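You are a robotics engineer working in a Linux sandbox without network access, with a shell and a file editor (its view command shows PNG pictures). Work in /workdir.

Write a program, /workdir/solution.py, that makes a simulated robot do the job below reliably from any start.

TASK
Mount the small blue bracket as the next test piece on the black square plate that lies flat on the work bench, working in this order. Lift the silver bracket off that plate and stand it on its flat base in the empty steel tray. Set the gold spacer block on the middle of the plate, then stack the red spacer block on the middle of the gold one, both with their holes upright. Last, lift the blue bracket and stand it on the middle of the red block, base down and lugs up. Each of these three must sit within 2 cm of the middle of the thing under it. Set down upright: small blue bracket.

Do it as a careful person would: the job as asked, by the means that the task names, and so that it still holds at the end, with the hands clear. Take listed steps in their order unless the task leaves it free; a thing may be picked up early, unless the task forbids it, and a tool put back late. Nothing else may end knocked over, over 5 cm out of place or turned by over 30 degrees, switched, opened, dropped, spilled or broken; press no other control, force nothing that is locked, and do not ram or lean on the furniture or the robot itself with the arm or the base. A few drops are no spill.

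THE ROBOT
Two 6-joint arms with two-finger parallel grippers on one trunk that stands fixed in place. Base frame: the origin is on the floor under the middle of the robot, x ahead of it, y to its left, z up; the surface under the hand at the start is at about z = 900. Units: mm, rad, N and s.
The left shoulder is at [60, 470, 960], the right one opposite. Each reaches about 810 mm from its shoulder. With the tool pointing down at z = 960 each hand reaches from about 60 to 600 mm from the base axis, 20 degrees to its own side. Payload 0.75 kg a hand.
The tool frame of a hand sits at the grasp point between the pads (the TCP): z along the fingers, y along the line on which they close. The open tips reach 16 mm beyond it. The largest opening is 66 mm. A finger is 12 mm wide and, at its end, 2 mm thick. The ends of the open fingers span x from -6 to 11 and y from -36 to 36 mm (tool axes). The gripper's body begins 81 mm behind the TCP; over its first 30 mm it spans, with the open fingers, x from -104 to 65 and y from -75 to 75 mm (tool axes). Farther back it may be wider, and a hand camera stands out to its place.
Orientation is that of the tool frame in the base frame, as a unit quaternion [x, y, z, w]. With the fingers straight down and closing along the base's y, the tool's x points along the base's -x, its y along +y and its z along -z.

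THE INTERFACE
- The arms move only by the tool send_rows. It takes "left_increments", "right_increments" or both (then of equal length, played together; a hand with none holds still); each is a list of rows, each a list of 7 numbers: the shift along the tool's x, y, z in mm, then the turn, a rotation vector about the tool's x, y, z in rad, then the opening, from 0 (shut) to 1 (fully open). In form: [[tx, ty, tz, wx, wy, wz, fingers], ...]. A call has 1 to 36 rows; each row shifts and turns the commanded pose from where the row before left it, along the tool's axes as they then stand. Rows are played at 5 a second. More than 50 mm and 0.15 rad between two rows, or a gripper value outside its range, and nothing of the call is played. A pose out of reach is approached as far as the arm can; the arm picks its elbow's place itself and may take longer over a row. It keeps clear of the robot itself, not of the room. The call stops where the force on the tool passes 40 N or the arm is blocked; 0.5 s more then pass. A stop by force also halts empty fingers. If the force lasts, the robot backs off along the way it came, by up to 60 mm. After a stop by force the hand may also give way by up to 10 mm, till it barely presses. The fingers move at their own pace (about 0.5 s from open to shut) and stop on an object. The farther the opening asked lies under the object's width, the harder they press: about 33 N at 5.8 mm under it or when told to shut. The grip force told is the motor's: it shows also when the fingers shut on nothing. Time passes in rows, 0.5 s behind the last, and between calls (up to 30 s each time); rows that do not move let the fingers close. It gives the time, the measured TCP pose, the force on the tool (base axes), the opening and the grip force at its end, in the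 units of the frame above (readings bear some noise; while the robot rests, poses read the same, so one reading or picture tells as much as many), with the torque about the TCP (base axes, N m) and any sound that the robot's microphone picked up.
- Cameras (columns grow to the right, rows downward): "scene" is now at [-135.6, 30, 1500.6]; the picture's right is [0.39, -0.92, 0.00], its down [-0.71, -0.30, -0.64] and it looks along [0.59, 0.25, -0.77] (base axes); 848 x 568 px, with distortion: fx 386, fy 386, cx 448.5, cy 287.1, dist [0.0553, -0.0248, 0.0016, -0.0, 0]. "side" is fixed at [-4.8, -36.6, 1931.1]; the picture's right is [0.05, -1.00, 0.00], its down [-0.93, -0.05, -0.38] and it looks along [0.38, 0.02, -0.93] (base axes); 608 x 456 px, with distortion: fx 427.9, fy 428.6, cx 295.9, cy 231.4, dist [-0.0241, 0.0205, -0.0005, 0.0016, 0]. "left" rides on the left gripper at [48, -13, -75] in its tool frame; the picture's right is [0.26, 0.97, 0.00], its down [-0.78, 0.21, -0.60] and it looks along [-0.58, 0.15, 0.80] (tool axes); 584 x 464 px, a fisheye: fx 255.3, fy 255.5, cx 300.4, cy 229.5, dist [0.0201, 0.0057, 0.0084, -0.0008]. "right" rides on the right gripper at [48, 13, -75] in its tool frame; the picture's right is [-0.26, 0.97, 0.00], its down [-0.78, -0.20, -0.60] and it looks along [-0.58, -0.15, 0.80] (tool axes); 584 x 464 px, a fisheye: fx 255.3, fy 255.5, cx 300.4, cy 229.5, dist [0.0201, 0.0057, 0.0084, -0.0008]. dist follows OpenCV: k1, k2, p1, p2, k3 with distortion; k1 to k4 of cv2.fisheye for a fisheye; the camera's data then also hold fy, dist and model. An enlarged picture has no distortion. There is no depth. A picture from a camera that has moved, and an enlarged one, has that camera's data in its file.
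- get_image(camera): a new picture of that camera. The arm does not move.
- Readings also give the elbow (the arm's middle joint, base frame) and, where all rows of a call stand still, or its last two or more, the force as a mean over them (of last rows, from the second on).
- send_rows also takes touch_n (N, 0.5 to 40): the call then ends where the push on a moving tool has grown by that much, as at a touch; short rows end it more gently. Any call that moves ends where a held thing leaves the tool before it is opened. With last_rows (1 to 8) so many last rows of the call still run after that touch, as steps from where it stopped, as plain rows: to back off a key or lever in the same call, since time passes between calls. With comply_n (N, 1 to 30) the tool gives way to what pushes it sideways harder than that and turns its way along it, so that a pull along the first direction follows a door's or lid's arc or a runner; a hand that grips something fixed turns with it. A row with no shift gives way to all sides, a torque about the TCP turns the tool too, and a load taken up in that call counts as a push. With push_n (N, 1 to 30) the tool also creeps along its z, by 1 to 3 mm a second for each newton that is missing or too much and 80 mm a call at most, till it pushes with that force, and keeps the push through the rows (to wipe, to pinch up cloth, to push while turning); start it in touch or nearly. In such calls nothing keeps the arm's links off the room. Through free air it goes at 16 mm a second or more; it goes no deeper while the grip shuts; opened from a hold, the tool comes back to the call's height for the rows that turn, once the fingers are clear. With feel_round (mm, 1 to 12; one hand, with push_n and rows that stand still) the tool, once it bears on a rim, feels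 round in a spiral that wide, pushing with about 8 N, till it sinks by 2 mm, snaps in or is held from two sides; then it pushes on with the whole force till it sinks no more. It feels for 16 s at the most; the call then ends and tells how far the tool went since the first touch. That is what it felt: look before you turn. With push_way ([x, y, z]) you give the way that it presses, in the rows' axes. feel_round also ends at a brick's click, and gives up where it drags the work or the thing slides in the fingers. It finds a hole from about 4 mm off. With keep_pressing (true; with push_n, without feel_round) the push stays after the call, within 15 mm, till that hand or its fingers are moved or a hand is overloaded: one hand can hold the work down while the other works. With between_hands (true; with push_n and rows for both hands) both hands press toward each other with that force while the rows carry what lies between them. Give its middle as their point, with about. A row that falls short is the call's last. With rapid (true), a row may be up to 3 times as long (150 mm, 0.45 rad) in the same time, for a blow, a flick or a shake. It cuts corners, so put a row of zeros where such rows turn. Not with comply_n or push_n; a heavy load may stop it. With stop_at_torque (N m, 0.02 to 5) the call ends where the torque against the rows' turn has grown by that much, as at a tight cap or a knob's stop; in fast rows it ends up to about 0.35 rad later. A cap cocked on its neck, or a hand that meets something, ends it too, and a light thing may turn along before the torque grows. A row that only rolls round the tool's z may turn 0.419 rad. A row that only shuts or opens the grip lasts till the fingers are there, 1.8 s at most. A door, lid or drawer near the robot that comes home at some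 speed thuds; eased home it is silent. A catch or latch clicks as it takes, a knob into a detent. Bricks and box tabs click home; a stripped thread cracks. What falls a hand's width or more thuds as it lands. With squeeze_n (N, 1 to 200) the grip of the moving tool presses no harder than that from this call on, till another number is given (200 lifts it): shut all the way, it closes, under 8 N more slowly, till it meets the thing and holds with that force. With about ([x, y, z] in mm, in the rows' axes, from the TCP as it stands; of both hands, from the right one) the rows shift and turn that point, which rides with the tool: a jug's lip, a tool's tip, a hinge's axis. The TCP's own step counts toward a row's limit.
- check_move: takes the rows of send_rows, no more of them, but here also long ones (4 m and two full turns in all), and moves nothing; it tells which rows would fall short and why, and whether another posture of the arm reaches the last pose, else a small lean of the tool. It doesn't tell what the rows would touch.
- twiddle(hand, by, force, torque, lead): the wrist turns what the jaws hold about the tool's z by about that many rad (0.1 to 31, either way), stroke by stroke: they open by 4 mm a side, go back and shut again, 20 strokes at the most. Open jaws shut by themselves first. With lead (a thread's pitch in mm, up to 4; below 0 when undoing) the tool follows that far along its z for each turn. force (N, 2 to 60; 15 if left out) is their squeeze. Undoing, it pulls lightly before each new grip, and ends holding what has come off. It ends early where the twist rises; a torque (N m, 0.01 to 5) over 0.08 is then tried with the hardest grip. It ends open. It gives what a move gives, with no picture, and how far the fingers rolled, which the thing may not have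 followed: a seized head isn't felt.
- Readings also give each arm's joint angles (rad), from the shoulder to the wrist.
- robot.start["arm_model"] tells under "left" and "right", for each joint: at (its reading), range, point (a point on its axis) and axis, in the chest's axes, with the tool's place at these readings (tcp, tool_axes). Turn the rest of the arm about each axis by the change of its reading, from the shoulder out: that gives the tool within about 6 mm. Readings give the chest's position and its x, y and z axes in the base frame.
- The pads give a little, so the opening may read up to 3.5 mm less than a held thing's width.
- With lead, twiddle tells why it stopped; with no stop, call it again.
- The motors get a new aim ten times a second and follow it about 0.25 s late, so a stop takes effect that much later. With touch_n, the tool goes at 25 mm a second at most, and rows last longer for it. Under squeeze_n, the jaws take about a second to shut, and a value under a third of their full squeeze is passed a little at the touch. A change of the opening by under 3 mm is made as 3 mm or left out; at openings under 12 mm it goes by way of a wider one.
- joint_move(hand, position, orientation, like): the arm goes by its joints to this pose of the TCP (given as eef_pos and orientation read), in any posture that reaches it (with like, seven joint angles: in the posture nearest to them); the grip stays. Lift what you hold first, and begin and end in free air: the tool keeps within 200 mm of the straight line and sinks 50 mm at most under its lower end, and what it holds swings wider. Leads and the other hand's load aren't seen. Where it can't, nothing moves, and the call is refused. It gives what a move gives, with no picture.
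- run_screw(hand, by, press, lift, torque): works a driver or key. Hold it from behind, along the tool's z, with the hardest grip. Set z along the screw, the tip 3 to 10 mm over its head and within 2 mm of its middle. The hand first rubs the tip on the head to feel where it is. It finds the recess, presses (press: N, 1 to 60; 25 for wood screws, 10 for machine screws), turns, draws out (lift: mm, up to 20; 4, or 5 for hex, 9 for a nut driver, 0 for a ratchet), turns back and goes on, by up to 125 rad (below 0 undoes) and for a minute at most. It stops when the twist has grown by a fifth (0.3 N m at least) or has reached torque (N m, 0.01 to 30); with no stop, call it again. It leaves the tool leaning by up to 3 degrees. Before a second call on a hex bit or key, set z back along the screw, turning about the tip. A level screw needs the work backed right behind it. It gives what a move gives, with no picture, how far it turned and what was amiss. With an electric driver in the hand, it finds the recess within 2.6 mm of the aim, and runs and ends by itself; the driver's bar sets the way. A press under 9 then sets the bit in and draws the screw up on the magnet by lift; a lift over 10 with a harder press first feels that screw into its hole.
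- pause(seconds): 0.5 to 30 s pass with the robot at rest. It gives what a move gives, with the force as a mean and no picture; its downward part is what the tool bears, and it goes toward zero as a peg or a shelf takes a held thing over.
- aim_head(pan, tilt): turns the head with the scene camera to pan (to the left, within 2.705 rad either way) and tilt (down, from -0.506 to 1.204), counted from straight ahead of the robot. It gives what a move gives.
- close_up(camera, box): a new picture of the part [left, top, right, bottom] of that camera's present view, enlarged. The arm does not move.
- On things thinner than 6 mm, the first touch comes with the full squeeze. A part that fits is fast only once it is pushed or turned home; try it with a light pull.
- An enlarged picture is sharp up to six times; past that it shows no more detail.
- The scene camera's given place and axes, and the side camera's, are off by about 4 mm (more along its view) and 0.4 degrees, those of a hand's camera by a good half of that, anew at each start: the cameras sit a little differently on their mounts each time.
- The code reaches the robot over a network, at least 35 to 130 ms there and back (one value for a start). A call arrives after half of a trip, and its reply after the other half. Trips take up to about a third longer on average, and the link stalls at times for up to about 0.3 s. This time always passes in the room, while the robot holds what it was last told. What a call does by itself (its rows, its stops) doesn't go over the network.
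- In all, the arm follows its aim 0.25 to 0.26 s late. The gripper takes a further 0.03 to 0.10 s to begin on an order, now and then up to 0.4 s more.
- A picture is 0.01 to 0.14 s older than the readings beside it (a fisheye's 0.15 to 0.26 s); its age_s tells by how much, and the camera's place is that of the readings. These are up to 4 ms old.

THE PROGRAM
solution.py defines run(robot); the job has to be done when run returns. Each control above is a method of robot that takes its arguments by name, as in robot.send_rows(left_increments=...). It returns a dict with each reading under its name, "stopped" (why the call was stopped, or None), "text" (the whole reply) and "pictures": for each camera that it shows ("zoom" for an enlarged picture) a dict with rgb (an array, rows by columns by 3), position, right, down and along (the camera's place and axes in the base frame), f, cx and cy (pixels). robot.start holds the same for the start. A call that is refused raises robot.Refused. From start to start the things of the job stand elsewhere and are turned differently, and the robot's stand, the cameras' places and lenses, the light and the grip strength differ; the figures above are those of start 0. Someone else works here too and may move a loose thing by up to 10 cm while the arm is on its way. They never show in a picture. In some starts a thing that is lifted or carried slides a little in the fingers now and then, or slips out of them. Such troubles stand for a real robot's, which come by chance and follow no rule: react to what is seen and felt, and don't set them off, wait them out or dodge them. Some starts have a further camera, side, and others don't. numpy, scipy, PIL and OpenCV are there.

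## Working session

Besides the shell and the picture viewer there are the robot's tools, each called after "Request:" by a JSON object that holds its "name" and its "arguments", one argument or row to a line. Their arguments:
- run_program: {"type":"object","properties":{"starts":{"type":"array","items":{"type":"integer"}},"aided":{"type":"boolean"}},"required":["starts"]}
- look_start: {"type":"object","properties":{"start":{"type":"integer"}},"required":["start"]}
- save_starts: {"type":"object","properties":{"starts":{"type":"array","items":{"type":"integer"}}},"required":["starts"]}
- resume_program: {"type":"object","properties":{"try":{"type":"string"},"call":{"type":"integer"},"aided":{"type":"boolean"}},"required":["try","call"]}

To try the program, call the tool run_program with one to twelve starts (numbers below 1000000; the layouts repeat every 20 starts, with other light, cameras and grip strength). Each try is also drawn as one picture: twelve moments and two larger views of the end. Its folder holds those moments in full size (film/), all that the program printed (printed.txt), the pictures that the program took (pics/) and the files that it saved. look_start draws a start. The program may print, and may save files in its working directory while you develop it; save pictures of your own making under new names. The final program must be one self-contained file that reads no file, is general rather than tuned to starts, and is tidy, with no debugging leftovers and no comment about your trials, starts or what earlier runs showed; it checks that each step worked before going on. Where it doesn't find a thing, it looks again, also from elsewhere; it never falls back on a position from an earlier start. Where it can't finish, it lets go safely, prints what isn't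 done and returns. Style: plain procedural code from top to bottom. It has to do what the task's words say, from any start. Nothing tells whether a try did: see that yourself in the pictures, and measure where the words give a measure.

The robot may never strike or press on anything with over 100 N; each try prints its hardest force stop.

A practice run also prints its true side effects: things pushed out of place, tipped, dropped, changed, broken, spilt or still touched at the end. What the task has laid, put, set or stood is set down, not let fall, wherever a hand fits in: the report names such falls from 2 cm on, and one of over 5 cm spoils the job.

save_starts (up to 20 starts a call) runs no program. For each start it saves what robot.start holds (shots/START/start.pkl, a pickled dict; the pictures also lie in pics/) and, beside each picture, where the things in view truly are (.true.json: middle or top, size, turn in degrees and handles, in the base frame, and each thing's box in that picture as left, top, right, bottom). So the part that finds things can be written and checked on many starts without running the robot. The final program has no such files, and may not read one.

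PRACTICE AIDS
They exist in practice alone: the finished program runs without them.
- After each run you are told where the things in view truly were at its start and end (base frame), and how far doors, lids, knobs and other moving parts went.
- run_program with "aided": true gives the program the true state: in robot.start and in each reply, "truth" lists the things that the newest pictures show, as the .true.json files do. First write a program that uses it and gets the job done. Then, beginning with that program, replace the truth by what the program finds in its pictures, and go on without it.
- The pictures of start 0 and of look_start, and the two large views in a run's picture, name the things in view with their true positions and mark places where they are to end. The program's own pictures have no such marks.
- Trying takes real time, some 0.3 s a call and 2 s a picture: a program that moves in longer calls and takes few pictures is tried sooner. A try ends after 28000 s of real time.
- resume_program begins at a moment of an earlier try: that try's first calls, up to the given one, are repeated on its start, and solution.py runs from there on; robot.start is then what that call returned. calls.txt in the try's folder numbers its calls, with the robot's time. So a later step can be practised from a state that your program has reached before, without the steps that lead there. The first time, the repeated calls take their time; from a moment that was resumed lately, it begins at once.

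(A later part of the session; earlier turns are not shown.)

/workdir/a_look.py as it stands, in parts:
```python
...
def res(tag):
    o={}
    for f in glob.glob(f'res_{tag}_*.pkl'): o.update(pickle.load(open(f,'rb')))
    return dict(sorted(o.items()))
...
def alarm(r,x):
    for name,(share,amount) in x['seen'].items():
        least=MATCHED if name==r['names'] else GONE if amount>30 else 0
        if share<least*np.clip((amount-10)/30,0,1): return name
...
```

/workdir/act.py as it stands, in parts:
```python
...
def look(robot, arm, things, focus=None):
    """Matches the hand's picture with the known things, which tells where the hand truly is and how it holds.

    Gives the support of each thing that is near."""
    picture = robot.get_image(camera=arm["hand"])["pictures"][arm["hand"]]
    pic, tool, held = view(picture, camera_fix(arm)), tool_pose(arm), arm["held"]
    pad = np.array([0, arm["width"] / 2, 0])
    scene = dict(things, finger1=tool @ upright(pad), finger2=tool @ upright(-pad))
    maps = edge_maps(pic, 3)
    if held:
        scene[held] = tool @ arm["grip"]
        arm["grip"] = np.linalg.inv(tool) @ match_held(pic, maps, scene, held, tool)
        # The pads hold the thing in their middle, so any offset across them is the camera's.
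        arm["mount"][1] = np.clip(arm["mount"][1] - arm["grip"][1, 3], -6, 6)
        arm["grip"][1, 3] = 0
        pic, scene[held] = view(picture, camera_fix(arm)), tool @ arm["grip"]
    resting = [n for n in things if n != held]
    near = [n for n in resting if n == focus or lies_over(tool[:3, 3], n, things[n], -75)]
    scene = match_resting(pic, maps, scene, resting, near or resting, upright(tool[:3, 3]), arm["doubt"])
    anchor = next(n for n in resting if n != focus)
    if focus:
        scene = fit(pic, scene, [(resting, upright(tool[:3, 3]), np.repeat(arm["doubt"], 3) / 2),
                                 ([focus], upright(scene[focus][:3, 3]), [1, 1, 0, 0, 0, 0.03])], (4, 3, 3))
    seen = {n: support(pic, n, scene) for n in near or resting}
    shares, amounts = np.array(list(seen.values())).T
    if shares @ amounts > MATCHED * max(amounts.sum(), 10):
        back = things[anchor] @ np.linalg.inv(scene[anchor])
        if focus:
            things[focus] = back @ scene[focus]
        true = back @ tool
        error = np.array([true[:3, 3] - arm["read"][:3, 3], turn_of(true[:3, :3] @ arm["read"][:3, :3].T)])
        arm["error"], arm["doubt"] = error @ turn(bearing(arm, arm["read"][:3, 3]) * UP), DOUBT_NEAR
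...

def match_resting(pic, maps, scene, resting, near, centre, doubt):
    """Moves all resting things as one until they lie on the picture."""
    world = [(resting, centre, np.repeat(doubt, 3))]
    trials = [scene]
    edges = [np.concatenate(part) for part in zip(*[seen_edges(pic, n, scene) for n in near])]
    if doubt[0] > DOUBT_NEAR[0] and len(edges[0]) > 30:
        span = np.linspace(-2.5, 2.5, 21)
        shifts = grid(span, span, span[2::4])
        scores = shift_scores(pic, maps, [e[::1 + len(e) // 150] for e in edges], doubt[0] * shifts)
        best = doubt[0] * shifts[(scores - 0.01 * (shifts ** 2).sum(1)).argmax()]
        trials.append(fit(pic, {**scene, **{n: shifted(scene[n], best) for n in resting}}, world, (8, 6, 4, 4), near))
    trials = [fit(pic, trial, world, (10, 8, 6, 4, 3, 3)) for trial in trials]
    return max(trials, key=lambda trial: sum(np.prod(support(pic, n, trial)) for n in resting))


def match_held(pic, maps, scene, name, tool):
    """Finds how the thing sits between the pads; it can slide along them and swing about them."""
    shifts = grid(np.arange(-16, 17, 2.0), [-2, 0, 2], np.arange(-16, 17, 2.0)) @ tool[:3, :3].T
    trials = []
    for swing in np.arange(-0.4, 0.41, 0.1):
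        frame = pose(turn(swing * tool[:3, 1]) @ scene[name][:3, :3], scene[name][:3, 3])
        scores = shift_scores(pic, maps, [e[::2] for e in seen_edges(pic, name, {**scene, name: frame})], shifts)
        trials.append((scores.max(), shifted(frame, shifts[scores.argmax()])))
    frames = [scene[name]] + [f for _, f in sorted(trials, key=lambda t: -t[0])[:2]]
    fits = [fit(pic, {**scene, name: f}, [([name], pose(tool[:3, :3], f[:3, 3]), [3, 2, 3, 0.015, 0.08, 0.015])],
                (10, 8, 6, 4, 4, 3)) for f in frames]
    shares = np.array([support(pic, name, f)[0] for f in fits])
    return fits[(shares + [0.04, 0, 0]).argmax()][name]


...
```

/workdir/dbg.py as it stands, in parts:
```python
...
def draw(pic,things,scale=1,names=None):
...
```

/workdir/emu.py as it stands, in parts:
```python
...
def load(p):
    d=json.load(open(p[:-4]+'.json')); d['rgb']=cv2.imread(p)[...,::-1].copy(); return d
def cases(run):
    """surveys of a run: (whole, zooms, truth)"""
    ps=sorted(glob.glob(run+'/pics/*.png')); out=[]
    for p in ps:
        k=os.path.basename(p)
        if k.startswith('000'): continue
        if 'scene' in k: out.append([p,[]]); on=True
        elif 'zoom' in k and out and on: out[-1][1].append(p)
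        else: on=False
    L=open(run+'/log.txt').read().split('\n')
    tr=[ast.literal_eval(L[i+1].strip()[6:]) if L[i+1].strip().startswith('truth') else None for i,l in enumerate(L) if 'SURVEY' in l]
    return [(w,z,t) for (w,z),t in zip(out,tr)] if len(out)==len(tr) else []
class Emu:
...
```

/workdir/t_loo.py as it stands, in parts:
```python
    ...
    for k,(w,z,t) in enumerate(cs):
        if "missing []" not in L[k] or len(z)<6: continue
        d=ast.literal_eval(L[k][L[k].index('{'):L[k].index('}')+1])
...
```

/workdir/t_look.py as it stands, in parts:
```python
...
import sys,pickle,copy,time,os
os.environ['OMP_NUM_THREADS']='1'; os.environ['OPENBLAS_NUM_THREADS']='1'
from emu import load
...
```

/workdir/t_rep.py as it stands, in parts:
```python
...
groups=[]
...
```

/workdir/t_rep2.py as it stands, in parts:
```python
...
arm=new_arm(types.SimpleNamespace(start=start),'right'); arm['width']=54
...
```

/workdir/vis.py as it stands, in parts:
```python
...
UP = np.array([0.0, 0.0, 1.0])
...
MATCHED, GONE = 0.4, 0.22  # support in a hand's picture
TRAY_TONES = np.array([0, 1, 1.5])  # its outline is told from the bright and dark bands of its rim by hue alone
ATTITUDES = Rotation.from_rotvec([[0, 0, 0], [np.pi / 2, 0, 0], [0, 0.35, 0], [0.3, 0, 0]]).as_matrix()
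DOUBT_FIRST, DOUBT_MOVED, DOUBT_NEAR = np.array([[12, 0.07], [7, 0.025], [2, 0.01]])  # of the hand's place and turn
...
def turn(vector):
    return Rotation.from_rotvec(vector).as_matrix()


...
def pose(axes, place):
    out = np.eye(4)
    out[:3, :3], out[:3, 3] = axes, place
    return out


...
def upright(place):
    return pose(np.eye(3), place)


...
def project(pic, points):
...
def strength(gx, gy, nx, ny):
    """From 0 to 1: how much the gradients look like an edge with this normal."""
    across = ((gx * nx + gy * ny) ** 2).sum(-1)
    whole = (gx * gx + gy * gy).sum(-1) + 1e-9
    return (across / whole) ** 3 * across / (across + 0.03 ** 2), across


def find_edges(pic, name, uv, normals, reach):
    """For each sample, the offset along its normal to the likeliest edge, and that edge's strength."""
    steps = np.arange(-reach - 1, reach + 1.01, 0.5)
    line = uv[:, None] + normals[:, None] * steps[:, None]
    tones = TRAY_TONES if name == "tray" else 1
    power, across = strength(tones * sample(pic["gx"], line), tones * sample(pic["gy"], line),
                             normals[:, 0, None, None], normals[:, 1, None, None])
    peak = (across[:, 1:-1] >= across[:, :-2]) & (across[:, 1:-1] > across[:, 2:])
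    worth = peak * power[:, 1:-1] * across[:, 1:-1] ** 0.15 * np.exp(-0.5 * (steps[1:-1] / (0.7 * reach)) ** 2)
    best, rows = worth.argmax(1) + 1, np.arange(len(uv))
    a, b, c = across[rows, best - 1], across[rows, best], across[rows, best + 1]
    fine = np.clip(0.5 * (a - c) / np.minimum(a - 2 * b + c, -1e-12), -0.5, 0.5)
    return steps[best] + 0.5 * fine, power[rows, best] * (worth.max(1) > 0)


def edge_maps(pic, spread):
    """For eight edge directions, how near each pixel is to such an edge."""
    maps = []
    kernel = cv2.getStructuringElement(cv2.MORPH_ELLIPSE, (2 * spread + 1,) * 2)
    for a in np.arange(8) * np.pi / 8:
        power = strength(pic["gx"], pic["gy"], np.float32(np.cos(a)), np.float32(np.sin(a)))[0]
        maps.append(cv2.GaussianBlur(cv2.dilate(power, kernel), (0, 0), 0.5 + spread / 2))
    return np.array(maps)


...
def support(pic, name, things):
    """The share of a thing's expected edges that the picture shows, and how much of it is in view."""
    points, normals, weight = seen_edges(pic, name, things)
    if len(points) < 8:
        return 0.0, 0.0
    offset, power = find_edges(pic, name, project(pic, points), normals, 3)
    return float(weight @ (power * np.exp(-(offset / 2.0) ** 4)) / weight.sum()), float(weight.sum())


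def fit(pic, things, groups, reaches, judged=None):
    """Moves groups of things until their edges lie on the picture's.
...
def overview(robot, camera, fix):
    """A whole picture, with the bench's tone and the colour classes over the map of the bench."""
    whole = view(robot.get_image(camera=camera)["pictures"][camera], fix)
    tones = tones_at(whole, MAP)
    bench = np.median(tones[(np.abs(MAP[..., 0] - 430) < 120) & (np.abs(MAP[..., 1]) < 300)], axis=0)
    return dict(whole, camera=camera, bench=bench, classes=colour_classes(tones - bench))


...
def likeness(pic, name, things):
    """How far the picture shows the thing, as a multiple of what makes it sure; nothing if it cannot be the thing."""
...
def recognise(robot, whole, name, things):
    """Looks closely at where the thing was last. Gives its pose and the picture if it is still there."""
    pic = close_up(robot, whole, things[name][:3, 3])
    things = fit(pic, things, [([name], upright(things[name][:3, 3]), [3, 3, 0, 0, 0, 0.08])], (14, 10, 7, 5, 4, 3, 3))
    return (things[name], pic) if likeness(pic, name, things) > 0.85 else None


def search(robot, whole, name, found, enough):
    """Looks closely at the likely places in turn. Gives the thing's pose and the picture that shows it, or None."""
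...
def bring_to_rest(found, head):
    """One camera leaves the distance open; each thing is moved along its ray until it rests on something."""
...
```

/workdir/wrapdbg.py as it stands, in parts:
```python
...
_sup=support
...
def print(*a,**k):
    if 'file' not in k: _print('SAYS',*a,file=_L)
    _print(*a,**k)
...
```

```bash
cd /workdir && cat > t_head.py <<'EOF'
import sys,os,pickle
os.environ['OMP_NUM_THREADS']='1'; os.environ['OPENBLAS_NUM_THREADS']='1'
from emu import *
cv2.setNumThreads(1)
exec(open(sys.argv[1]).read()+open(sys.argv[2]).read())
if len(sys.argv)>3: exec(sys.argv[3])
np.set_printoptions(precision=2,suppress=True,linewidth=200)
if not os.path.exists('headcases.pkl'):
    C=[];seen=set()
    for run_ in sorted(glob.glob('runs/01[012389]*')+glob.glob('runs/022*')):
        st=run_.split('start')[1]
        if st in seen or not os.path.exists(run_+'/log.txt'): continue
        try: cs=cases(run_)
        except Exception: continue
        L=[l for l in open(run_+'/log.txt') if 'SURVEY' in l]
        for k in (0,len(cs)-1):
            if not cs or not cs[k][2] or 'missing []' not in L[k] or len(cs[k][1])<6: continue
            d=ast.literal_eval(L[k][L[k].index('{'):L[k].index('}')+1])
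            if len(d)==6 and any(t[0].startswith('steel') for t in cs[k][2]): C.append((run_,k,*cs[k],d)); seen.add(st)
    pickle.dump(C,open('headcases.pkl','wb'))
C=pickle.load(open('headcases.pkl','rb')); E=[]
for run_,k,w,z,t,d in C:
    th={n:pose(turn(np.radians(v[1]+.5)*UP),v[0]) for n,v in d.items()}
    r=Emu(w,z); head=overview(r,'scene',np.eye(4))
    others=[th[n][:2,3]-min([np.array(x[1]) for x in t],key=lambda c:np.linalg.norm(c-th[n][:3,3]))[:2] for n in th if n!='tray']
    T=next(x for x in t if x[0].startswith('steel'))
    f={n:(th[n],None) for n in ('blue','red','gold','plate')}
    if k==0: h=search(r,head,'tray',f,0.5)
    else: h=recognise(r,head,'tray',th)
    if not h: print(run_,k,'missing'); continue
    F=bring_to_rest(dict(tray=h),head['frame'][:3,3])['tray']
    e=F[:2,3]-T[1][:2]-np.mean(others,0); a=(np.degrees(np.arctan2(F[1,0],F[0,0]))-T[2]+90)%180-90
    E.append([*e,a,h[0][2,3]-F[2,3],support(h[1],'tray',{**th,'tray':h[0]})[0],likeness(h[1],'tray',{**th,'tray':h[0]})])
E=np.array(E); print(len(E),'x y yaw dz support likeness\n mean',E.mean(0),'\n std',E.std(0),'\n min',E.min(0),'\n max',E.max(0))
EOF
python3 t_head.py v/vis_old20.py v/act_old20.py > /tmp/o1 & sleep 20; python3 t_head.py vis.py act.py > /tmp/o2; wait; cat /tmp/o1 /tmp/o2
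```

```text
runs/011_start18 6 missing
55 x y yaw dz support likeness
 mean [-1.25  0.44 -0.07 -2.05  0.69  1.25] 
 std [1.73 1.82 0.5  2.66 0.09 0.17] 
 min [-5.56 -5.42 -2.   -7.88  0.48  0.87] 
 max [2.92 4.34 0.93 1.15 0.86 1.56]
runs/010_start14 5 missing
runs/010_start7 4 missing
runs/012_start26 6 missing
runs/012_start28 6 missing
runs/012_start29 5 missing
runs/013_start3 10 missing
runs/013_start9 7 missing
runs/018_start34 10 missing
runs/019_start37 8 missing
47 x y yaw dz support likeness
 mean [-0.59  0.11 -0.15 -0.31  0.61  1.11] 
 std [1.41 1.85 0.41 2.53 0.06 0.12] 
 min [-3.95 -5.56 -1.28 -6.8   0.48  0.88] 
 max [3.15 3.37 0.71 4.73 0.73 1.33]
```

```bash
cd /workdir && python3 - <<'EOF'
def sub(path, old, new):
    s = open(path).read()
    assert s.count(old) == 1, (path, old, s.count(old))
    open(path, "w").write(s.replace(old, new))
sub("vis.py", '''    tones = TRAY_TONES if name == "tray" else 1
''', '''    tones = HUES if name == "tray" and pic.get("model") == "fisheye" else 1
''')
sub("vis.py", "TRAY_TONES = np.array([0, 1, 1.5])  # its outline is told from the bright and dark bands of its rim by hue alone\n",
 "HUES = np.array([0, 1, 1.5])  # from close by, only hue tells the tray's outline from the bands of its rim and walls\n")
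sub("act.py", '''    scene = match_resting(pic, maps, scene, resting, near or resting, upright(tool[:3, 3]), arm["doubt"])
    anchor = next(n for n in resting if n != focus)
    if focus:
        scene = fit(pic, scene, [(resting, upright(tool[:3, 3]), np.repeat(arm["doubt"], 3) / 2),
                                 ([focus], upright(scene[focus][:3, 3]), [1, 1, 0, 0, 0, 0.03])], (4, 3, 3))
''', '''    groups = [(resting, upright(tool[:3, 3]), np.repeat(arm["doubt"], 3))]
    if "tray" in things:
        groups.append((["tray"], things["tray"], [2.5, 2.5, 0, 0, 0, 0.01]))
    scene = match_resting(pic, maps, scene, groups, near or resting)
    anchor = max(resting, key=lambda n: n not in (focus, "tray"))
    if focus:
        scene = fit(pic, scene, groups + [([focus], upright(scene[focus][:3, 3]), [1, 1, 0, 0, 0, 0.03])], (4, 3, 3))
''')
sub("act.py", '''def match_resting(pic, maps, scene, resting, near, centre, doubt):
    """Moves all resting things as one until they lie on the picture."""
    world = [(resting, centre, np.repeat(doubt, 3))]
    trials = [scene]
''', '''def match_resting(pic, maps, scene, world, near):
    """Moves all resting things as one until they lie on the picture."""
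    resting, _, doubt = world[0]
    trials = [scene]
''')
EOF
cp vis.py /tmp/vB.py; cp act.py /tmp/aB.py; python3 t_rep2.py | grep -v scene
time (python3 t_look.py /tmp/vB.py /tmp/aB.py B 0 2 & python3 t_look.py /tmp/vB.py /tmp/aB.py B 1 2; wait); python3 a_look.py B
```

```text
054 {'tray': '0.89/19', 'plate': '0.93/56', 'gold': '0.77/76', 'red': '0.69/73', 'silver': '0.66/136', 'blue': '0.48/98'} [-3.5  5.1  5.6] [ 1.  -3.   2.1] [402.4 -63.1 919. ]
056 {'tray': '0.89/18', 'plate': '0.95/28', 'gold': '0.76/73', 'red': '0.68/71', 'silver': '0.63/132', 'blue': '0.49/135'} [-3.1  4.7  5.4] [ 1.  -3.2  1.8] [402.2 -63.1 919. ]
058 {'tray': '0.88/18', 'plate': '0.78/17', 'gold': '0.75/72', 'red': '0.71/70', 'silver': '0.60/118', 'blue': '0.51/144'} [-3.   4.7  5. ] [ 0.9 -3.2  1.6] [402.1 -63.1 919. ]
074 {'tray': '0.90/19', 'plate': '0.93/45', 'gold': '0.76/75', 'red': '0.69/72', 'silver': '0.61/130', 'blue': '0.52/136'} [-3.6  4.6  5.1] [ 1.1 -3.2  1.9] [402.4 -63.1 919. ]
092 {'tray': '0.90/19', 'plate': '0.91/44', 'gold': '0.75/75', 'red': '0.69/72', 'silver': '0.63/136', 'blue': '0.53/147'} [-3.7  4.8  5.6] [ 0.9 -3.2  1.9] [402.3 -63.1 919. ]
094 {'tray': '0.87/18', 'plate': '0.96/31', 'gold': '0.76/73', 'red': '0.69/71', 'silver': '0.62/125', 'blue': '0.49/135'} [-3.4  4.8  5.1] [ 1.  -3.2  1.8] [402.2 -63.1 919. ]
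109 {'tray': '0.90/17', 'plate': '0.89/65', 'gold': '0.75/73', 'red': '0.73/71', 'silver': '0.61/121', 'blue': '0.54/135'} [-3.9  0.9  5.9] [ 0.2 -3.6  0.9] [402.4 -63.2 919. ]
111 {'tray': '0.89/15', 'plate': '0.91/44', 'gold': '0.73/72', 'red': '0.71/70', 'silver': '0.60/133', 'blue': '0.47/92'} [-3.8  1.4  6.1] [ 0.2 -3.6  0.8] [402.3 -63.2 919. ]
128 {'tray': '0.89/19', 'plate': '0.93/44', 'gold': '0.76/75', 'red': '0.69/72', 'silver': '0.63/129', 'blue': '0.50/133'} [-3.2  5.2  5.4] [ 1.2 -3.   2.1] [402.5 -63.1 919. ]
131 {'tray': '0.88/19', 'plate': '0.96/31', 'gold': '0.75/74', 'red': '0.70/71', 'silver': '0.65/136', 'blue': '0.46/132'} [-3.1  5.6  5.6] [ 1.3 -2.9  2.2] [402.3 -63.2 919. ]
bench   n  55 alarm  0 bad  5 unmatched  2 total 171.5 xy 0.00 z 1.05+-2.87 dt 1.84 dr 0.35 cpu 0.31
bench*  n  55 alarm  0 bad  6 unmatched  3 total 171.8 xy 0.00 z 0.97+-3.93 dt 3.83 dr 0.91 cpu 0.32
held    n 143 alarm  0 bad  2 unmatched  0 total 163.4 xy 1.28 z 0.43+-0.68 dt 0.36 dr 0.24 cpu 0.32
held*   n 143 alarm  0 bad  7 unmatched  0 total 163.3 xy 1.50 z 0.37+-1.12 dt 0.98 dr 0.67 cpu 0.32
take    n 303 alarm  1 bad  5 unmatched  0 total 257.0 xy nan z nan+-nan dt 0.55 dr 0.21 cpu 0.28
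take*   n 303 alarm  1 bad 16 unmatched  0 total 257.4 xy nan z nan+-nan dt 0.99 dr 0.39 cpu 0.28
tray    n  49 alarm  0 bad  2 unmatched  0 total 132.0 xy 1.90 z 0.68+-2.29 dt 3.79 dr 0.64 cpu 0.32
tray*   n  49 alarm  0 bad  9 unmatched  2 total 130.9 xy 3.22 z 1.09+-2.95 dt 4.87 dr 1.17 cpu 0.32
real	2m56.353s
user	5m39.507s
sys	0m5.396s
```

```bash
cd /workdir && python3 a_look.py B v | cut -c1-220
```

```text
77 008_start7 132 held* red alarm None ok True dt 1.0 dr 0.5 [ 2.4 -6.3  0.3] {'pl': '0.87/65', 'tr': '0.62/10', 'go': '0.56/20', 're': '0.15/16', 'bl': '0.68/125'}
79 008_start7 153 bench* None alarm None ok True dt 6.6 dr 2.7 [0.  0.  3.5] {'pl': '0.87/5', 'bl': '0.75/124'}
134 008_start9 27 tray* tray alarm None ok True dt 3.1 dr 1.9 [6.5 0.2 1.4] {'pl': '0.89/12', 'tr': '0.68/17', 'si': '0.77/127'}
190 009_start10 136 bench None alarm None ok True dt 1.1 dr 0.2 [0. 0. 8.] {'tr': '0.42/44', 'bl': '0.71/122', 'si': '0.46/125'}
190 009_start10 136 bench* None alarm None ok True dt 6.5 dr 0.6 [0.  0.  9.8] {'tr': '0.41/45', 'bl': '0.71/122', 'si': '0.46/125'}
193 009_start10 158 bench* None alarm None ok True dt 13.0 dr 1.6 [ 0.   0.  15.2] {'pl': '0.64/11', 'tr': '0.37/50', 'bl': '0.72/129', 'si': '0.40/143'}
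209 009_start11 26 tray* tray alarm None ok True dt 6.1 dr 1.5 [-12.6  -6.4   1.9] {'tr': '0.69/17', 'go': '0.49/12', 'si': '0.73/122'}
374 010_start15 124 tray* tray alarm None ok True dt 5.6 dr 1.9 [ 7.   1.2 -0.3] {'tr': '0.77/17', 'go': '0.84/35', 'si': '0.71/128'}
411 010_start7 25 tray* tray alarm None ok True dt 5.1 dr 2.5 [0.4 4.9 4.8] {'tr': '0.55/21', 'go': '0.35/14', 'si': '0.74/130'}
430 010_start7 114 take* blue alarm None ok True dt 4.2 dr 2.2 None {'pl': '0.79/77', 'tr': '0.51/28', 'go': '0.67/48', 're': '0.66/75', 'bl': '0.79/130', 'si': '0.46/16'}
752 012_start24 25 tray* tray alarm None ok True dt 1.5 dr 1.5 [ 5.5 -3.7  1. ] {'pl': '0.87/58', 'tr': '0.50/19', 'si': '0.71/119', 'bl': '0.58/88'}
760 012_start24 59 held* plate alarm None ok True dt 2.0 dr 2.0 [-0.9 -1.1 -0.6] {'pl': '0.87/63', 'tr': '0.03/8', 'go': '0.79/65'}
808 012_start25 123 bench None alarm None ok True dt 4.2 dr 0.6 [ 0.   0.  10.8] {'tr': '0.45/42', 'bl': '0.75/123', 'si': '0.55/124'}
808 012_start25 123 bench* None alarm None ok True dt 6.9 dr 1.1 [ 0.   0.  10.2] {'tr': '0.43/43', 'bl': '0.75/123', 'si': '0.54/125'}
940 012_start28 45 take* gold alarm None ok True dt 4.5 dr 1.2 None {'tr': '0.06/40', 'pl': '0.45/53', 'go': '0.83/76', 'si': '0.35/88', 'bl': '0.64/168'}
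1018 013_start3 47 take* blue alarm None ok True dt 4.5 dr 2.2 None {'pl': '0.91/55', 'tr': '0.40/25', 'go': '0.84/28', 'si': '0.55/102', 'bl': '0.75/177'}
1037 013_start3 125 held* plate alarm None ok True dt 2.6 dr 2.0 [ 1.3 -1.2 -1.7] {'pl': '0.88/49', 'go': '0.78/66'}
1040 013_start3 146 take* red alarm None ok True dt 5.2 dr 2.6 None {'pl': '0.70/52', 'tr': '0.54/46', 'go': '0.57/69', 'si': '0.46/106', 're': '0.86/78'}
1072 013_start3 285 take* blue alarm None ok True dt 2.0 dr 3.4 None {'bl': '0.82/120'}
1093 013_start6 24 bench None alarm None ok False dt 5.3 dr 3.0 [ 0.   0.  -4.3] {'tr': '0.28/32', 'pl': '0.61/32', 'go': '0.52/78', 're': '0.79/66', 'si': '0.54/47', 'bl': '0.58/155'}
1106 013_start6 99 tray* tray alarm None ok True dt 5.5 dr 2.9 [ 0.5  3.4 -1.6] {'tr': '0.61/24', 'si': '0.70/116'}
1122 013_start6 177 take* red alarm None ok True dt 6.3 dr 1.6 None {'tr': '0.33/61', 'pl': '0.81/56', 're': '0.83/77', 'bl': '0.60/119', 'go': '0.74/38', 'si': '0.62/23'}
1138 013_start6 245 take* blue alarm None ok True dt 5.1 dr 1.7 None {'tr': '0.46/20', 'pl': '0.91/55', 're': '0.78/77', 'bl': '0.64/170', 'go': '0.68/60', 'si': '0.52/5'}
1179 013_start9 141 bench None alarm None ok True dt 4.7 dr 0.5 [0.  0.  7.5] {'pl': '0.15/18', 'tr': '0.78/39', 're': '0.78/65', 'si': '0.58/156'}
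1281 015_start4 118 held plate alarm None ok True dt 0.1 dr 0.1 [-7.4  0.6 -0.4] {'pl': '0.83/33', 'tr': '0.24/38', 'go': '0.81/63', 'bl': '0.40/65', 'si': '0.57/170'}
1281 015_start4 118 held* plate alarm None ok True dt 0.2 dr 0.2 [-7.3  0.5 -0.4] {'pl': '0.82/33', 'tr': '0.29/37', 'go': '0.81/63', 'bl': '0.40/65', 'si': '0.53/170'}
1283 015_start4 140 held plate alarm None ok True dt 0.2 dr 0.2 [-8.7  1.3  1.5] {'pl': '0.81/32', 'tr': '0.21/37', 'go': '0.81/63', 'bl': '0.51/65', 'si': '0.59/170'}
1283 015_start4 140 held* plate alarm None ok True dt 0.1 dr 0.1 [-8.8  1.2  1.4] {'pl': '0.82/33', 'tr': '0.11/37', 'go': '0.81/63', 'bl': '0.51/65', 'si': '0.60/170'}
1286 015_start4 162 take* red alarm None ok True dt 4.8 dr 2.3 None {'pl': '0.54/53', 'tr': '0.44/52', 'go': '0.60/83', 're': '0.85/74', 'bl': '0.17/93', 'si': '0.38/159'}
1310 015_start9 81 take silver alarm None ok True dt 4.8 dr 0.9 None {'tr': '0.91/21', 'si': '0.74/129'}
1310 015_start9 81 take* silver alarm None ok True dt 4.6 dr 1.5 None {'tr': '0.65/21', 'si': '0.72/136'}
1319 015_start9 125 take* blue alarm None ok True dt 5.2 dr 1.6 None {'pl': '0.55/62', 'go': '0.04/20', 're': '0.77/75', 'bl': '0.50/127'}
1323 015_start9 153 take blue alarm blue ok True dt 0.7 dr 0.3 None {'pl': '0.52/68', 'go': '0.11/16', 're': '0.76/75', 'bl': '0.40/126'}
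1325 015_start9 169 take* blue alarm blue ok True dt 2.0 dr 0.6 None {'pl': '0.50/62', 're': '0.82/82', 'bl': '0.40/122'}
1348 016_start2 43 take* blue alarm None ok True dt 26.2 dr 5.3 None {'pl': '0.02/31', 're': '0.24/61', 'bl': '0.82/116'}
1350 016_start2 61 take silver alarm None ok True dt 5.8 dr 2.6 None {'pl': '0.94/25', 'tr': '0.89/20', 'si': '0.72/136'}
1350 016_start2 61 take* silver alarm None ok True dt 5.9 dr 2.7 None {'pl': '0.94/25', 'tr': '0.62/20', 'si': '0.72/135'}
1355 016_start2 73 tray* tray alarm None ok False dt 10.7 dr 2.0 [-1.8 -7.1  6.5] {'tr': '0.33/24', 'si': '0.67/130'}
1440 016_start9 77 take silver alarm None ok True dt 4.8 dr 1.6 None {'tr': '0.87/20', 'si': '0.75/127'}
1440 016_start9 77 take* silver alarm None ok True dt 5.6 dr 0.8 None {'tr': '0.87/21', 'si': '0.66/130'}
1520 017_start4 172 take red alarm None ok True dt 4.6 dr 2.5 None {'pl': '0.74/69', 'tr': '0.47/51', 'go': '0.65/88', 're': '0.84/74', 'si': '0.40/159'}
1520 017_start4 172 take* red alarm None ok True dt 4.5 dr 2.5 None {'pl': '0.74/69', 'tr': '0.43/52', 'go': '0.65/88', 're': '0.85/74', 'si': '0.41/161'}
1525 017_start4 184 held* gold alarm None ok True dt 0.7 dr 2.5 [-1.3 -0.2  1. ] {'pl': '0.85/57', 'tr': '0.43/24', 'go': '0.63/45', 're': '0.81/62', 'bl': '0.69/157'}
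1620 018_start30 194 bench None alarm None ok True dt 0.0 dr 0.0 [0.  0.  8.8] {'pl': '0.90/27', 'go': '0.31/30', 're': '0.80/60'}
1620 018_start30 194 bench* None alarm None ok True dt 16.6 dr 2.9 [0.  0.  2.5] {'pl': '0.23/24', 'go': '0.35/21', 're': '0.80/60', 'bl': '0.46/9'}
1803 018_start33 356 take* blue alarm None ok True dt 2.3 dr 2.5 None {'bl': '0.76/141'}
1808 018_start33 372 bench* None alarm None ok False dt 9.9 dr 1.3 [  0.    0.  -14.9] {'tr': '0.53/35', 'bl': '0.76/130', 'si': '0.27/83'}
1832 018_start34 74 take silver alarm None ok True dt 4.6 dr 0.8 None {'tr': '0.88/39', 'pl': '0.91/28', 'go': '0.81/91', 'si': '0.72/127'}
1877 018_start34 283 take* blue alarm None ok True dt 4.7 dr 3.2 None {'bl': '0.80/117'}
2089 019_start38 158 held* gold alarm None ok True dt 7.7 dr 0.7 [0.3 0.6 8.3] {'pl': '0.78/49', 'go': '0.87/17', 're': '0.80/67', 'bl': '0.01/5'}
2155 022_start3011 25 tray tray alarm None ok True dt 2.2 dr 0.5 [-8.2  3.5 12.6] {'tr': '0.47/20', 'si': '0.76/116'}
2155 022_start3011 25 tray* tray alarm None ok True dt 14.7 dr 2.1 [-17.4  -5.7  10.1] {'tr': '0.52/21', 'si': '0.76/116'}
2158 022_start3011 44 tray tray alarm None ok True dt 1.5 dr 0.9 [-9.7  5.2  9.1] {'tr': '0.44/10', 'go': '0.03/7', 'si': '0.71/115'}
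2158 022_start3011 44 tray* tray alarm None ok False dt 12.8 dr 4.8 [-15.2  -5.6  16. ] {'tr': '0.36/13', 'si': '0.71/115'}
bench   n  55 alarm  0 bad  5 unmatched  2 total 171.5 xy 0.00 z 1.05+-2.87 dt 1.84 dr 0.35 cpu 0.31
bench*  n  55 alarm  0 bad  6 unmatched  3 total 171.8 xy 0.00 z 0.97+-3.93 dt 3.83 dr 0.91 cpu 0.32
held    n 143 alarm  0 bad  2 unmatched  0 total 163.4 xy 1.28 z 0.43+-0.68 dt 0.36 dr 0.24 cpu 0.32
held*   n 143 alarm  0 bad  7 unmatched  0 total 163.3 xy 1.50 z 0.37+-1.12 dt 0.98 dr 0.67 cpu 0.32
take    n 303 alarm  1 bad  5 unmatched  0 total 257.0 xy nan z nan+-nan dt 0.55 dr 0.21 cpu 0.28
take*   n 303 alarm  1 bad 16 unmatched  0 total 257.4 xy nan z nan+-nan dt 0.99 dr 0.39 cpu 0.28
tray    n  49 alarm  0 bad  2 unmatched  0 total 132.0 xy 1.90 z 0.68+-2.29 dt 3.79 dr 0.64 cpu 0.32
tray*   n  49 alarm  0 bad  9 unmatched  2 total 130.9 xy 3.22 z 1.09+-2.95 dt 4.87 dr 1.17 cpu 0.32
```

```bash
cd /workdir && cat > v_look.py <<'EOF'
import sys,pickle,copy
from emu import load
exec(open('vis.py').read()+open('act.py').read())
import dbg
B=pickle.load(open('bench.pkl','rb')); _sup=support; S={}
def support(pic,n,th): S['l']=(pic,th); return _sup(pic,n,th)
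class One:
    def __init__(s,p): s.p=load(p)
    def get_image(s,camera): return dict(pictures={camera:s.p})
ims=[]
for i in map(int,sys.argv[1:]):
    r=B[i]; arm=copy.deepcopy(r['arm']); look(One(r['png']),arm,copy.deepcopy(r['things']),r['names'])
    print(i,r['arm']['error'].round(3).tolist(),arm['error'].round(3).tolist())
    ims.append(dbg.draw(*S['l'],1.5))
while len(ims)%2: ims.append(ims[0]*0)
cv2.imwrite('tmp.png',np.vstack([np.hstack(ims[i:i+2]) for i in range(0,len(ims),2)]))
EOF
python3 v_look.py 190 808 1179 940
```

```text
190 [[-5.642, 14.104, -1.627], [0.03, 0.071, -0.017]] [[-12.464, 4.524, 4.565], [0.025, 0.074, -0.023]]
808 [[6.518, 4.581, -1.818], [0.054, 0.04, -0.091]] [[7.909, -1.377, 6.483], [0.064, 0.038, -0.095]]
1179 [[3.139, 3.035, 1.663], [-0.01, -0.007, -0.005]] [[2.301, -6.188, 9.529], [-0.021, -0.007, -0.016]]
940 [[3.834, 1.717, 5.855], [-0.014, -0.019, 0.015]] [[4.01, 0.76, 0.868], [0.014, -0.02, 0.03]]
```

View /workdir/tmp.png

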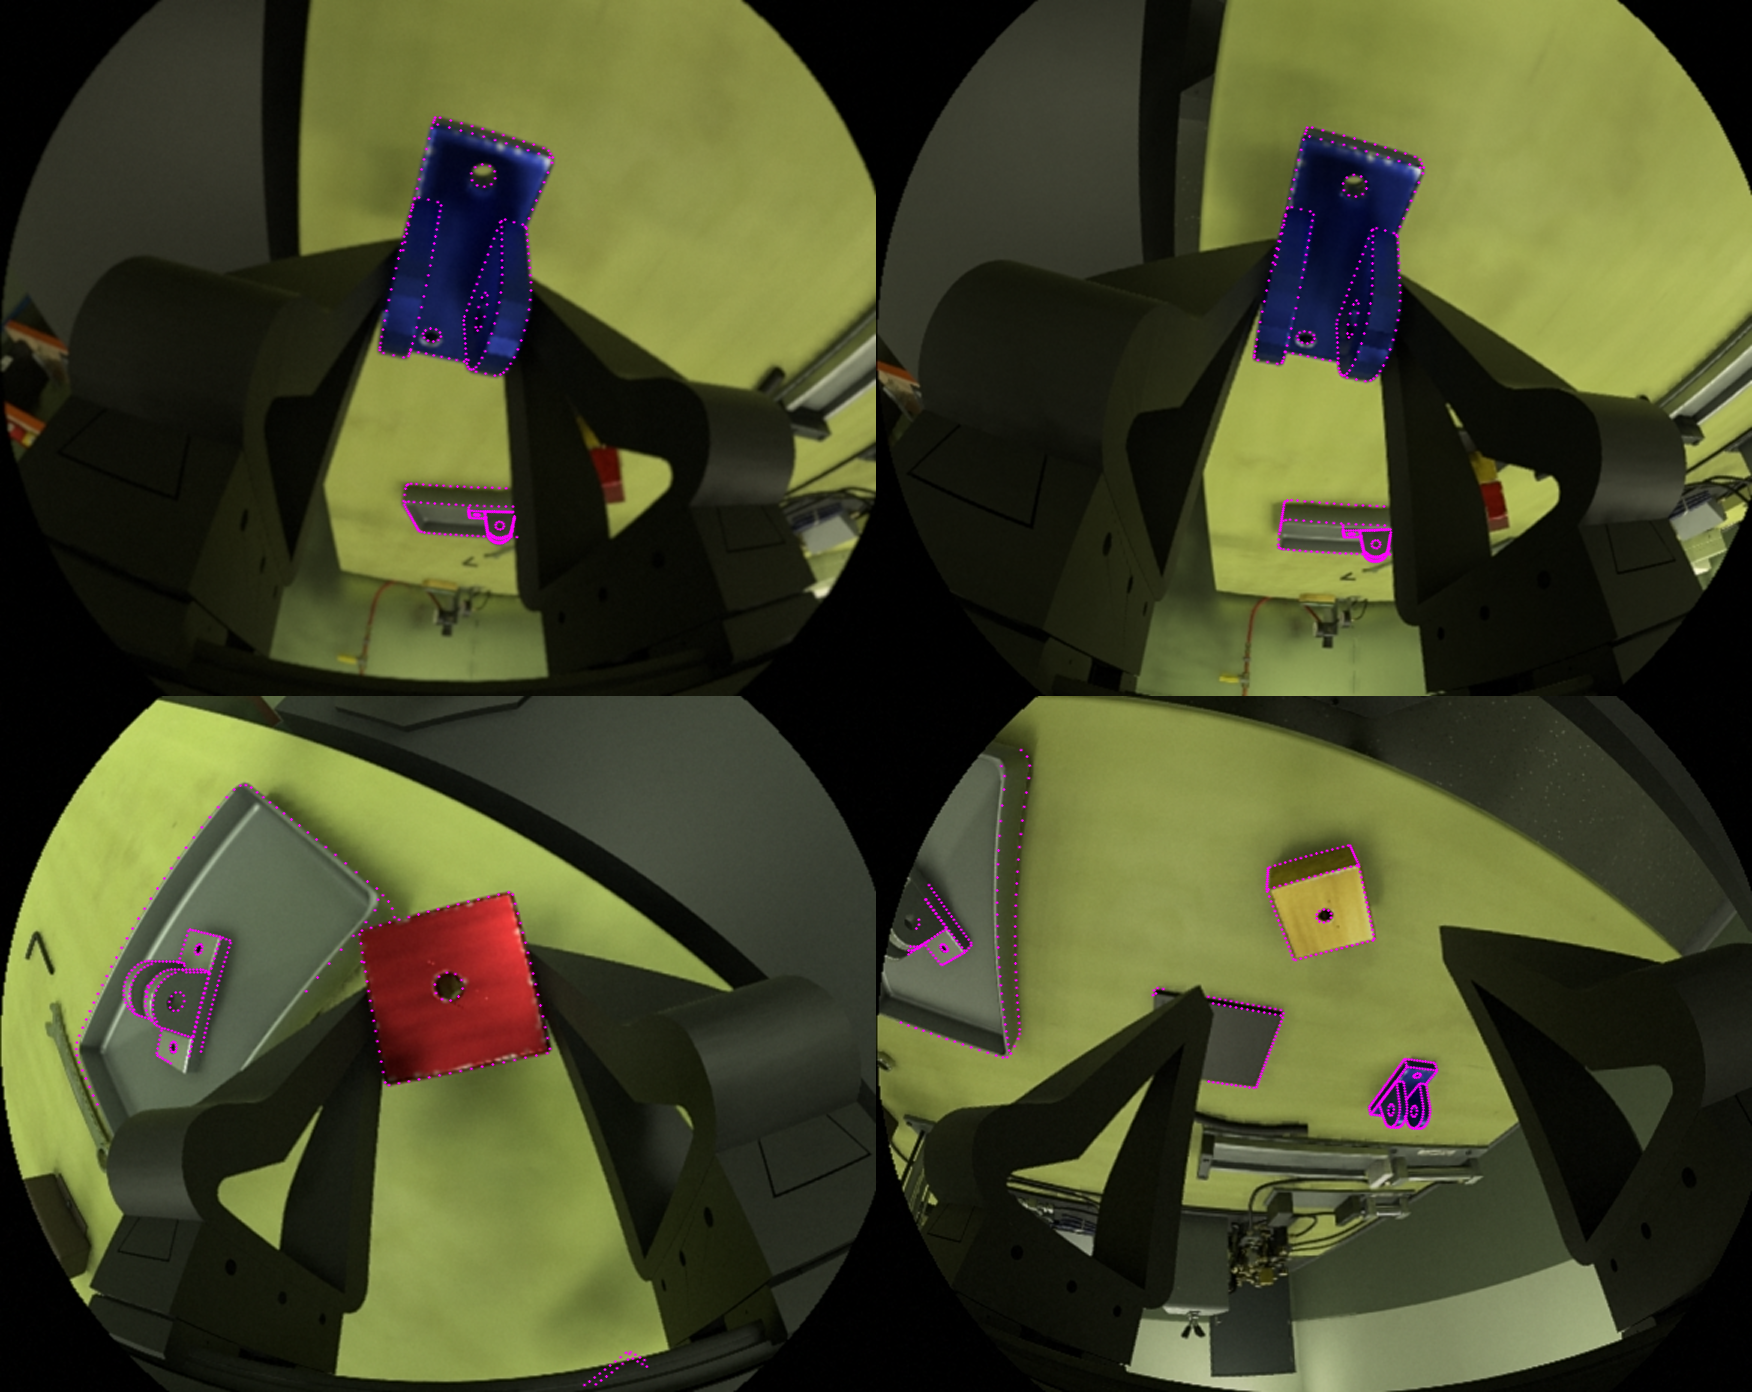

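```bash
cd /workdir && cat > /tmp/pri.py <<'EOF'
import sys; sys.path.insert(0,'/workdir')
from a_look import *
R=res('B'); D=collections.defaultdict(list)
for i,v in R.items():
    r=B[i]; x=v[0]
    if not x['ok'] or alarm(r,x): continue
    good=[n for n,s in x['all'].items() if n!=r['arm']['held'] and n!='tray' and s[0]>.6 and s[1]>40]
    if r['names'] in ('tray',None) or len(good)<1+(not r['arm']['held']): continue
    d=x['error']-r['arm']['error']
    k=('held' if r['arm']['held'] else 'take',float(r['arm']['doubt'][0]),'zero' if not r['arm']['error'].any() else '')
    D[k].append(np.r_[d[0],np.degrees(d[1])])
for k,a in sorted(D.items()):
    a=np.array(a); print(k,len(a),'\n  mean',a.mean(0),'rms',np.sqrt((a**2).mean(0)),'max',np.abs(a).max(0))
EOF
python3 /tmp/pri.py
```

```text
('held', 7.0, '') 138 
  mean [ 0.7  0.5  0.4 -0.  -0.1 -0.1] rms [2.6 2.4 2.6 0.5 0.5 0.6] max [ 7.1  6.1 10.2  1.6  2.2  2.4]
('held', 12.0, '') 1 
  mean [ 1.4 -0.7 -5.3 -0.7  0.6 -2.3] rms [1.4 0.7 5.3 0.7 0.6 2.3] max [1.4 0.7 5.3 0.7 0.6 2.3]
('take', 7.0, '') 119 
  mean [-0.7 -0.6 -0.7  0.2 -0.1  0.1] rms [3.1 3.8 3.1 0.7 0.8 0.6] max [11.8 11.6 11.9  2.6  3.4  2.4]
('take', 12.0, '') 52 
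  mean [-0.9 -0.9 -0.3 -0.   0.1 -0.2] rms [3.2 4.1 3.2 0.6 1.2 0.8] max [10.  14.2 10.5  1.4  3.6  3.2]
('take', 12.0, 'zero') 97 
  mean [ 0.1  0.8  0.9 -0.9 -0.3  0.6] rms [6.6 7.1 4.6 2.5 1.7 2.4] max [15.2 20.1 13.   6.3  3.4  6.1]
```

```bash
cd /workdir && python3 - <<'EOF'
def sub(path, old, new):
    s = open(path).read()
    assert s.count(old) == 1, (path, old, s.count(old))
    open(path, "w").write(s.replace(old, new))
# hue is used for the tray only while the camera is over or close beside it
sub("vis.py", '''def find_edges(pic, name, uv, normals, reach):''', '''def tones_for(pic, name, things):
    """The weights of brightness and hues. From close by, only hue tells the tray's outline from its shiny bands."""
    close = name == "tray" and np.linalg.norm((pic["frame"] - things[name])[:3, 3]) < 230
    return np.float32([0, 1, 1.5] if close else [1, 1, 1])


def find_edges(pic, tones, uv, normals, reach):''')
sub("vis.py", '''    tones = HUES if name == "tray" and pic.get("model") == "fisheye" else 1
''', '')
sub("vis.py", "HUES = np.array([0, 1, 1.5])  # from close by, only hue tells the tray's outline from the bands of its rim and walls\n", "")
sub("vis.py", "find_edges(pic, name, project(pic, points), normals, 3)", "find_edges(pic, tones_for(pic, name, things), project(pic, points), normals, 3)")
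sub("vis.py", "find_edges(pic, name, uv, normals, reach)", "find_edges(pic, tones_for(pic, name, things), uv, normals, reach)")
sub("vis.py", "def edge_maps(pic, spread):", "def edge_maps(pic, spread, tones=1):")
sub("vis.py", '''strength(pic["gx"], pic["gy"], np.float32(np.cos(a)), np.float32(np.sin(a)))[0]''', '''strength(tones * pic["gx"], tones * pic["gy"], np.float32(np.cos(a)), np.float32(np.sin(a)))[0]''')
sub("act.py", '''    maps = edge_maps(pic, 3)
    if held:''', '''    if held:''')
sub("act.py", "match_held(pic, maps, scene, held, tool)", "match_held(pic, scene, held, tool)")
sub("act.py", "def match_held(pic, maps, scene, name, tool):", "def match_held(pic, scene, name, tool):")
sub("act.py", '''@ tool[:3, :3].T
    trials = []
''', '''@ tool[:3, :3].T
    maps, trials = edge_maps(pic, 3), []
''')
sub("act.py", "match_resting(pic, maps, scene, groups, near or resting)", "match_resting(pic, scene, groups, near or resting, focus)")
sub("act.py", "def match_resting(pic, maps, scene, world, near):", "def match_resting(pic, scene, world, near, focus):")
sub("act.py", '''        span = np.linspace(-2.5, 2.5, 21)
''', '''        maps, span = edge_maps(pic, 3, tones_for(pic, focus, scene)), np.linspace(-2.5, 2.5, 21)
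''')
sub("act.py", "len(edges[0]) > 30:", "len(edges[0]) > 15:")
EOF
cp vis.py /tmp/vC.py; cp act.py /tmp/aC.py
sed 's/np.repeat(arm\["doubt"\], 3))\]/np.repeat(arm["doubt"], 3) * 0.5)]/; s/resting, _, doubt = world\[0\]/resting, _, doubt = world[0]; doubt = 2 * doubt/' act.py > /tmp/aD.py; diff act.py /tmp/aD.py
export ONLY="r['arm']['held']"
time (python3 t_look.py /tmp/vC.py /tmp/aC.py C 0 1 & python3 t_look.py /tmp/vC.py /tmp/aD.py D 0 1; wait); python3 a_look.py C;  python3 a_look.py D
```

```text
263c263
<     groups = [(resting, upright(tool[:3, 3]), np.repeat(arm["doubt"], 3))]
---
>     groups = [(resting, upright(tool[:3, 3]), np.repeat(arm["doubt"], 3) * 0.5)]
284c284
<     resting, _, doubt = world[0]
---
>     resting, _, doubt = world[0]; doubt = 2 * doubt
bench   n  55 alarm  0 bad  6 unmatched  1 total 175.8 xy 0.00 z 1.06+-2.82 dt 0.95 dr 0.17 cpu 0.42
bench*  n  55 alarm  0 bad  6 unmatched  2 total 176.3 xy 0.00 z 1.24+-2.96 dt 3.44 dr 0.82 cpu 0.41
held    n 143 alarm  0 bad  2 unmatched  0 total 166.9 xy 1.27 z 0.46+-0.69 dt 0.24 dr 0.17 cpu 0.42
held*   n 143 alarm  0 bad  8 unmatched  0 total 166.4 xy 1.51 z 0.40+-1.13 dt 0.97 dr 0.65 cpu 0.42
tray    n  49 alarm  0 bad  0 unmatched  0 total 132.1 xy 1.54 z 0.26+-0.87 dt 4.21 dr 0.62 cpu 0.42
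tray*   n  49 alarm  0 bad  7 unmatched  0 total 131.4 xy 2.97 z 0.45+-1.88 dt 4.78 dr 1.07 cpu 0.42
bench   n  55 alarm  1 bad  7 unmatched  2 total 169.9 xy 0.00 z 1.24+-3.06 dt 2.14 dr 0.68 cpu 0.42
bench*  n  55 alarm  0 bad 14 unmatched  5 total 169.1 xy 0.00 z 1.12+-3.92 dt 4.72 dr 1.44 cpu 0.41
held    n 143 alarm  0 bad  2 unmatched  0 total 165.7 xy 1.30 z 0.49+-0.76 dt 0.54 dr 0.37 cpu 0.42
held*   n 143 alarm  0 bad  8 unmatched  0 total 164.6 xy 1.66 z 0.48+-1.05 dt 1.25 dr 0.88 cpu 0.42
tray    n  49 alarm  0 bad  0 unmatched  0 total 130.9 xy 1.66 z 0.29+-0.89 dt 4.22 dr 0.63 cpu 0.42
tray*   n  49 alarm  0 bad 14 unmatched  4 total 128.1 xy 3.68 z 1.19+-3.36 dt 5.16 dr 1.49 cpu 0.42
real	3m40.196s
user	7m4.310s
sys	0m9.295s
```

```bash
cd /workdir && unset ONLY; (python3 t_look.py /tmp/vC.py /tmp/aC.py C 0 1 0 > /dev/null 2>&1 &) ; cd runs/021_start3011/pics && python3 -c "
import cv2,numpy as np
ns=('036_right','052_right','056_right','060_right','075_right','080_right','098_zoom','110_right','130_zoom','142_right','160_zoom','171_right','181_right','207_zoom','211_right','226_zoom')
ims=[]
for n in ns:
    im=cv2.resize(cv2.imread(n+'.png'),(480,360)); cv2.putText(im,n,(5,20),0,.7,(255,255,255),2); ims.append(im)
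cv2.imwrite('/workdir/tmp.png',np.vstack([np.hstack(ims[i:i+4]) for i in (0,4,8,12)]))"; sed -n 22,100p ../calls.txt | grep -v close_up | tr '\n' ';'
```

```text
22 23.6 s send_rows;23 24.5 s send_rows;24 27.5 s send_rows;25 27.5 s get_image;26 29.2 s send_rows;27 29.3 s get_image;28 30.7 s send_rows;29 31.9 s send_rows;30 32.8 s send_rows;31 32.9 s get_image;32 34.1 s send_rows;33 35.0 s send_rows;34 36.0 s send_rows;35 37.2 s send_rows;36 38.1 s send_rows;37 41.0 s send_rows;38 42.1 s aim_head;39 42.1 s get_image;45 46.0 s send_rows;46 46.0 s get_image;47 47.5 s send_rows;48 48.6 s send_rows;49 48.7 s get_image;50 49.9 s send_rows;51 50.9 s send_rows;52 51.8 s send_rows;53 51.9 s get_image;54 53.0 s send_rows;55 54.1 s send_rows;56 55.3 s send_rows;57 58.4 s send_rows;58 59.5 s aim_head;59 59.5 s get_image;65 62.5 s send_rows;66 62.5 s get_image;67 63.8 s send_rows;68 63.8 s get_image;69 65.2 s send_rows;70 65.3 s get_image;71 66.5 s send_rows;72 67.4 s send_rows;73 68.4 s send_rows;74 69.3 s send_rows;75 70.5 s send_rows;76 71.8 s send_rows;77 73.4 s send_rows;78 77.3 s send_rows;79 78.4 s aim_head;80 78.4 s get_image;87 83.7 s send_rows;88 83.8 s get_image;89 85.4 s send_rows;90 85.5 s get_image;91 86.6 s send_rows;92 86.7 s get_image;93 87.8 s send_rows;94 87.9 s get_image;95 89.0 s send_rows;96 89.0 s get_image;97 90.4 s send_rows;98 91.7 s send_rows;99 92.6 s send_rows;100 94.0 s send_rows;
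```

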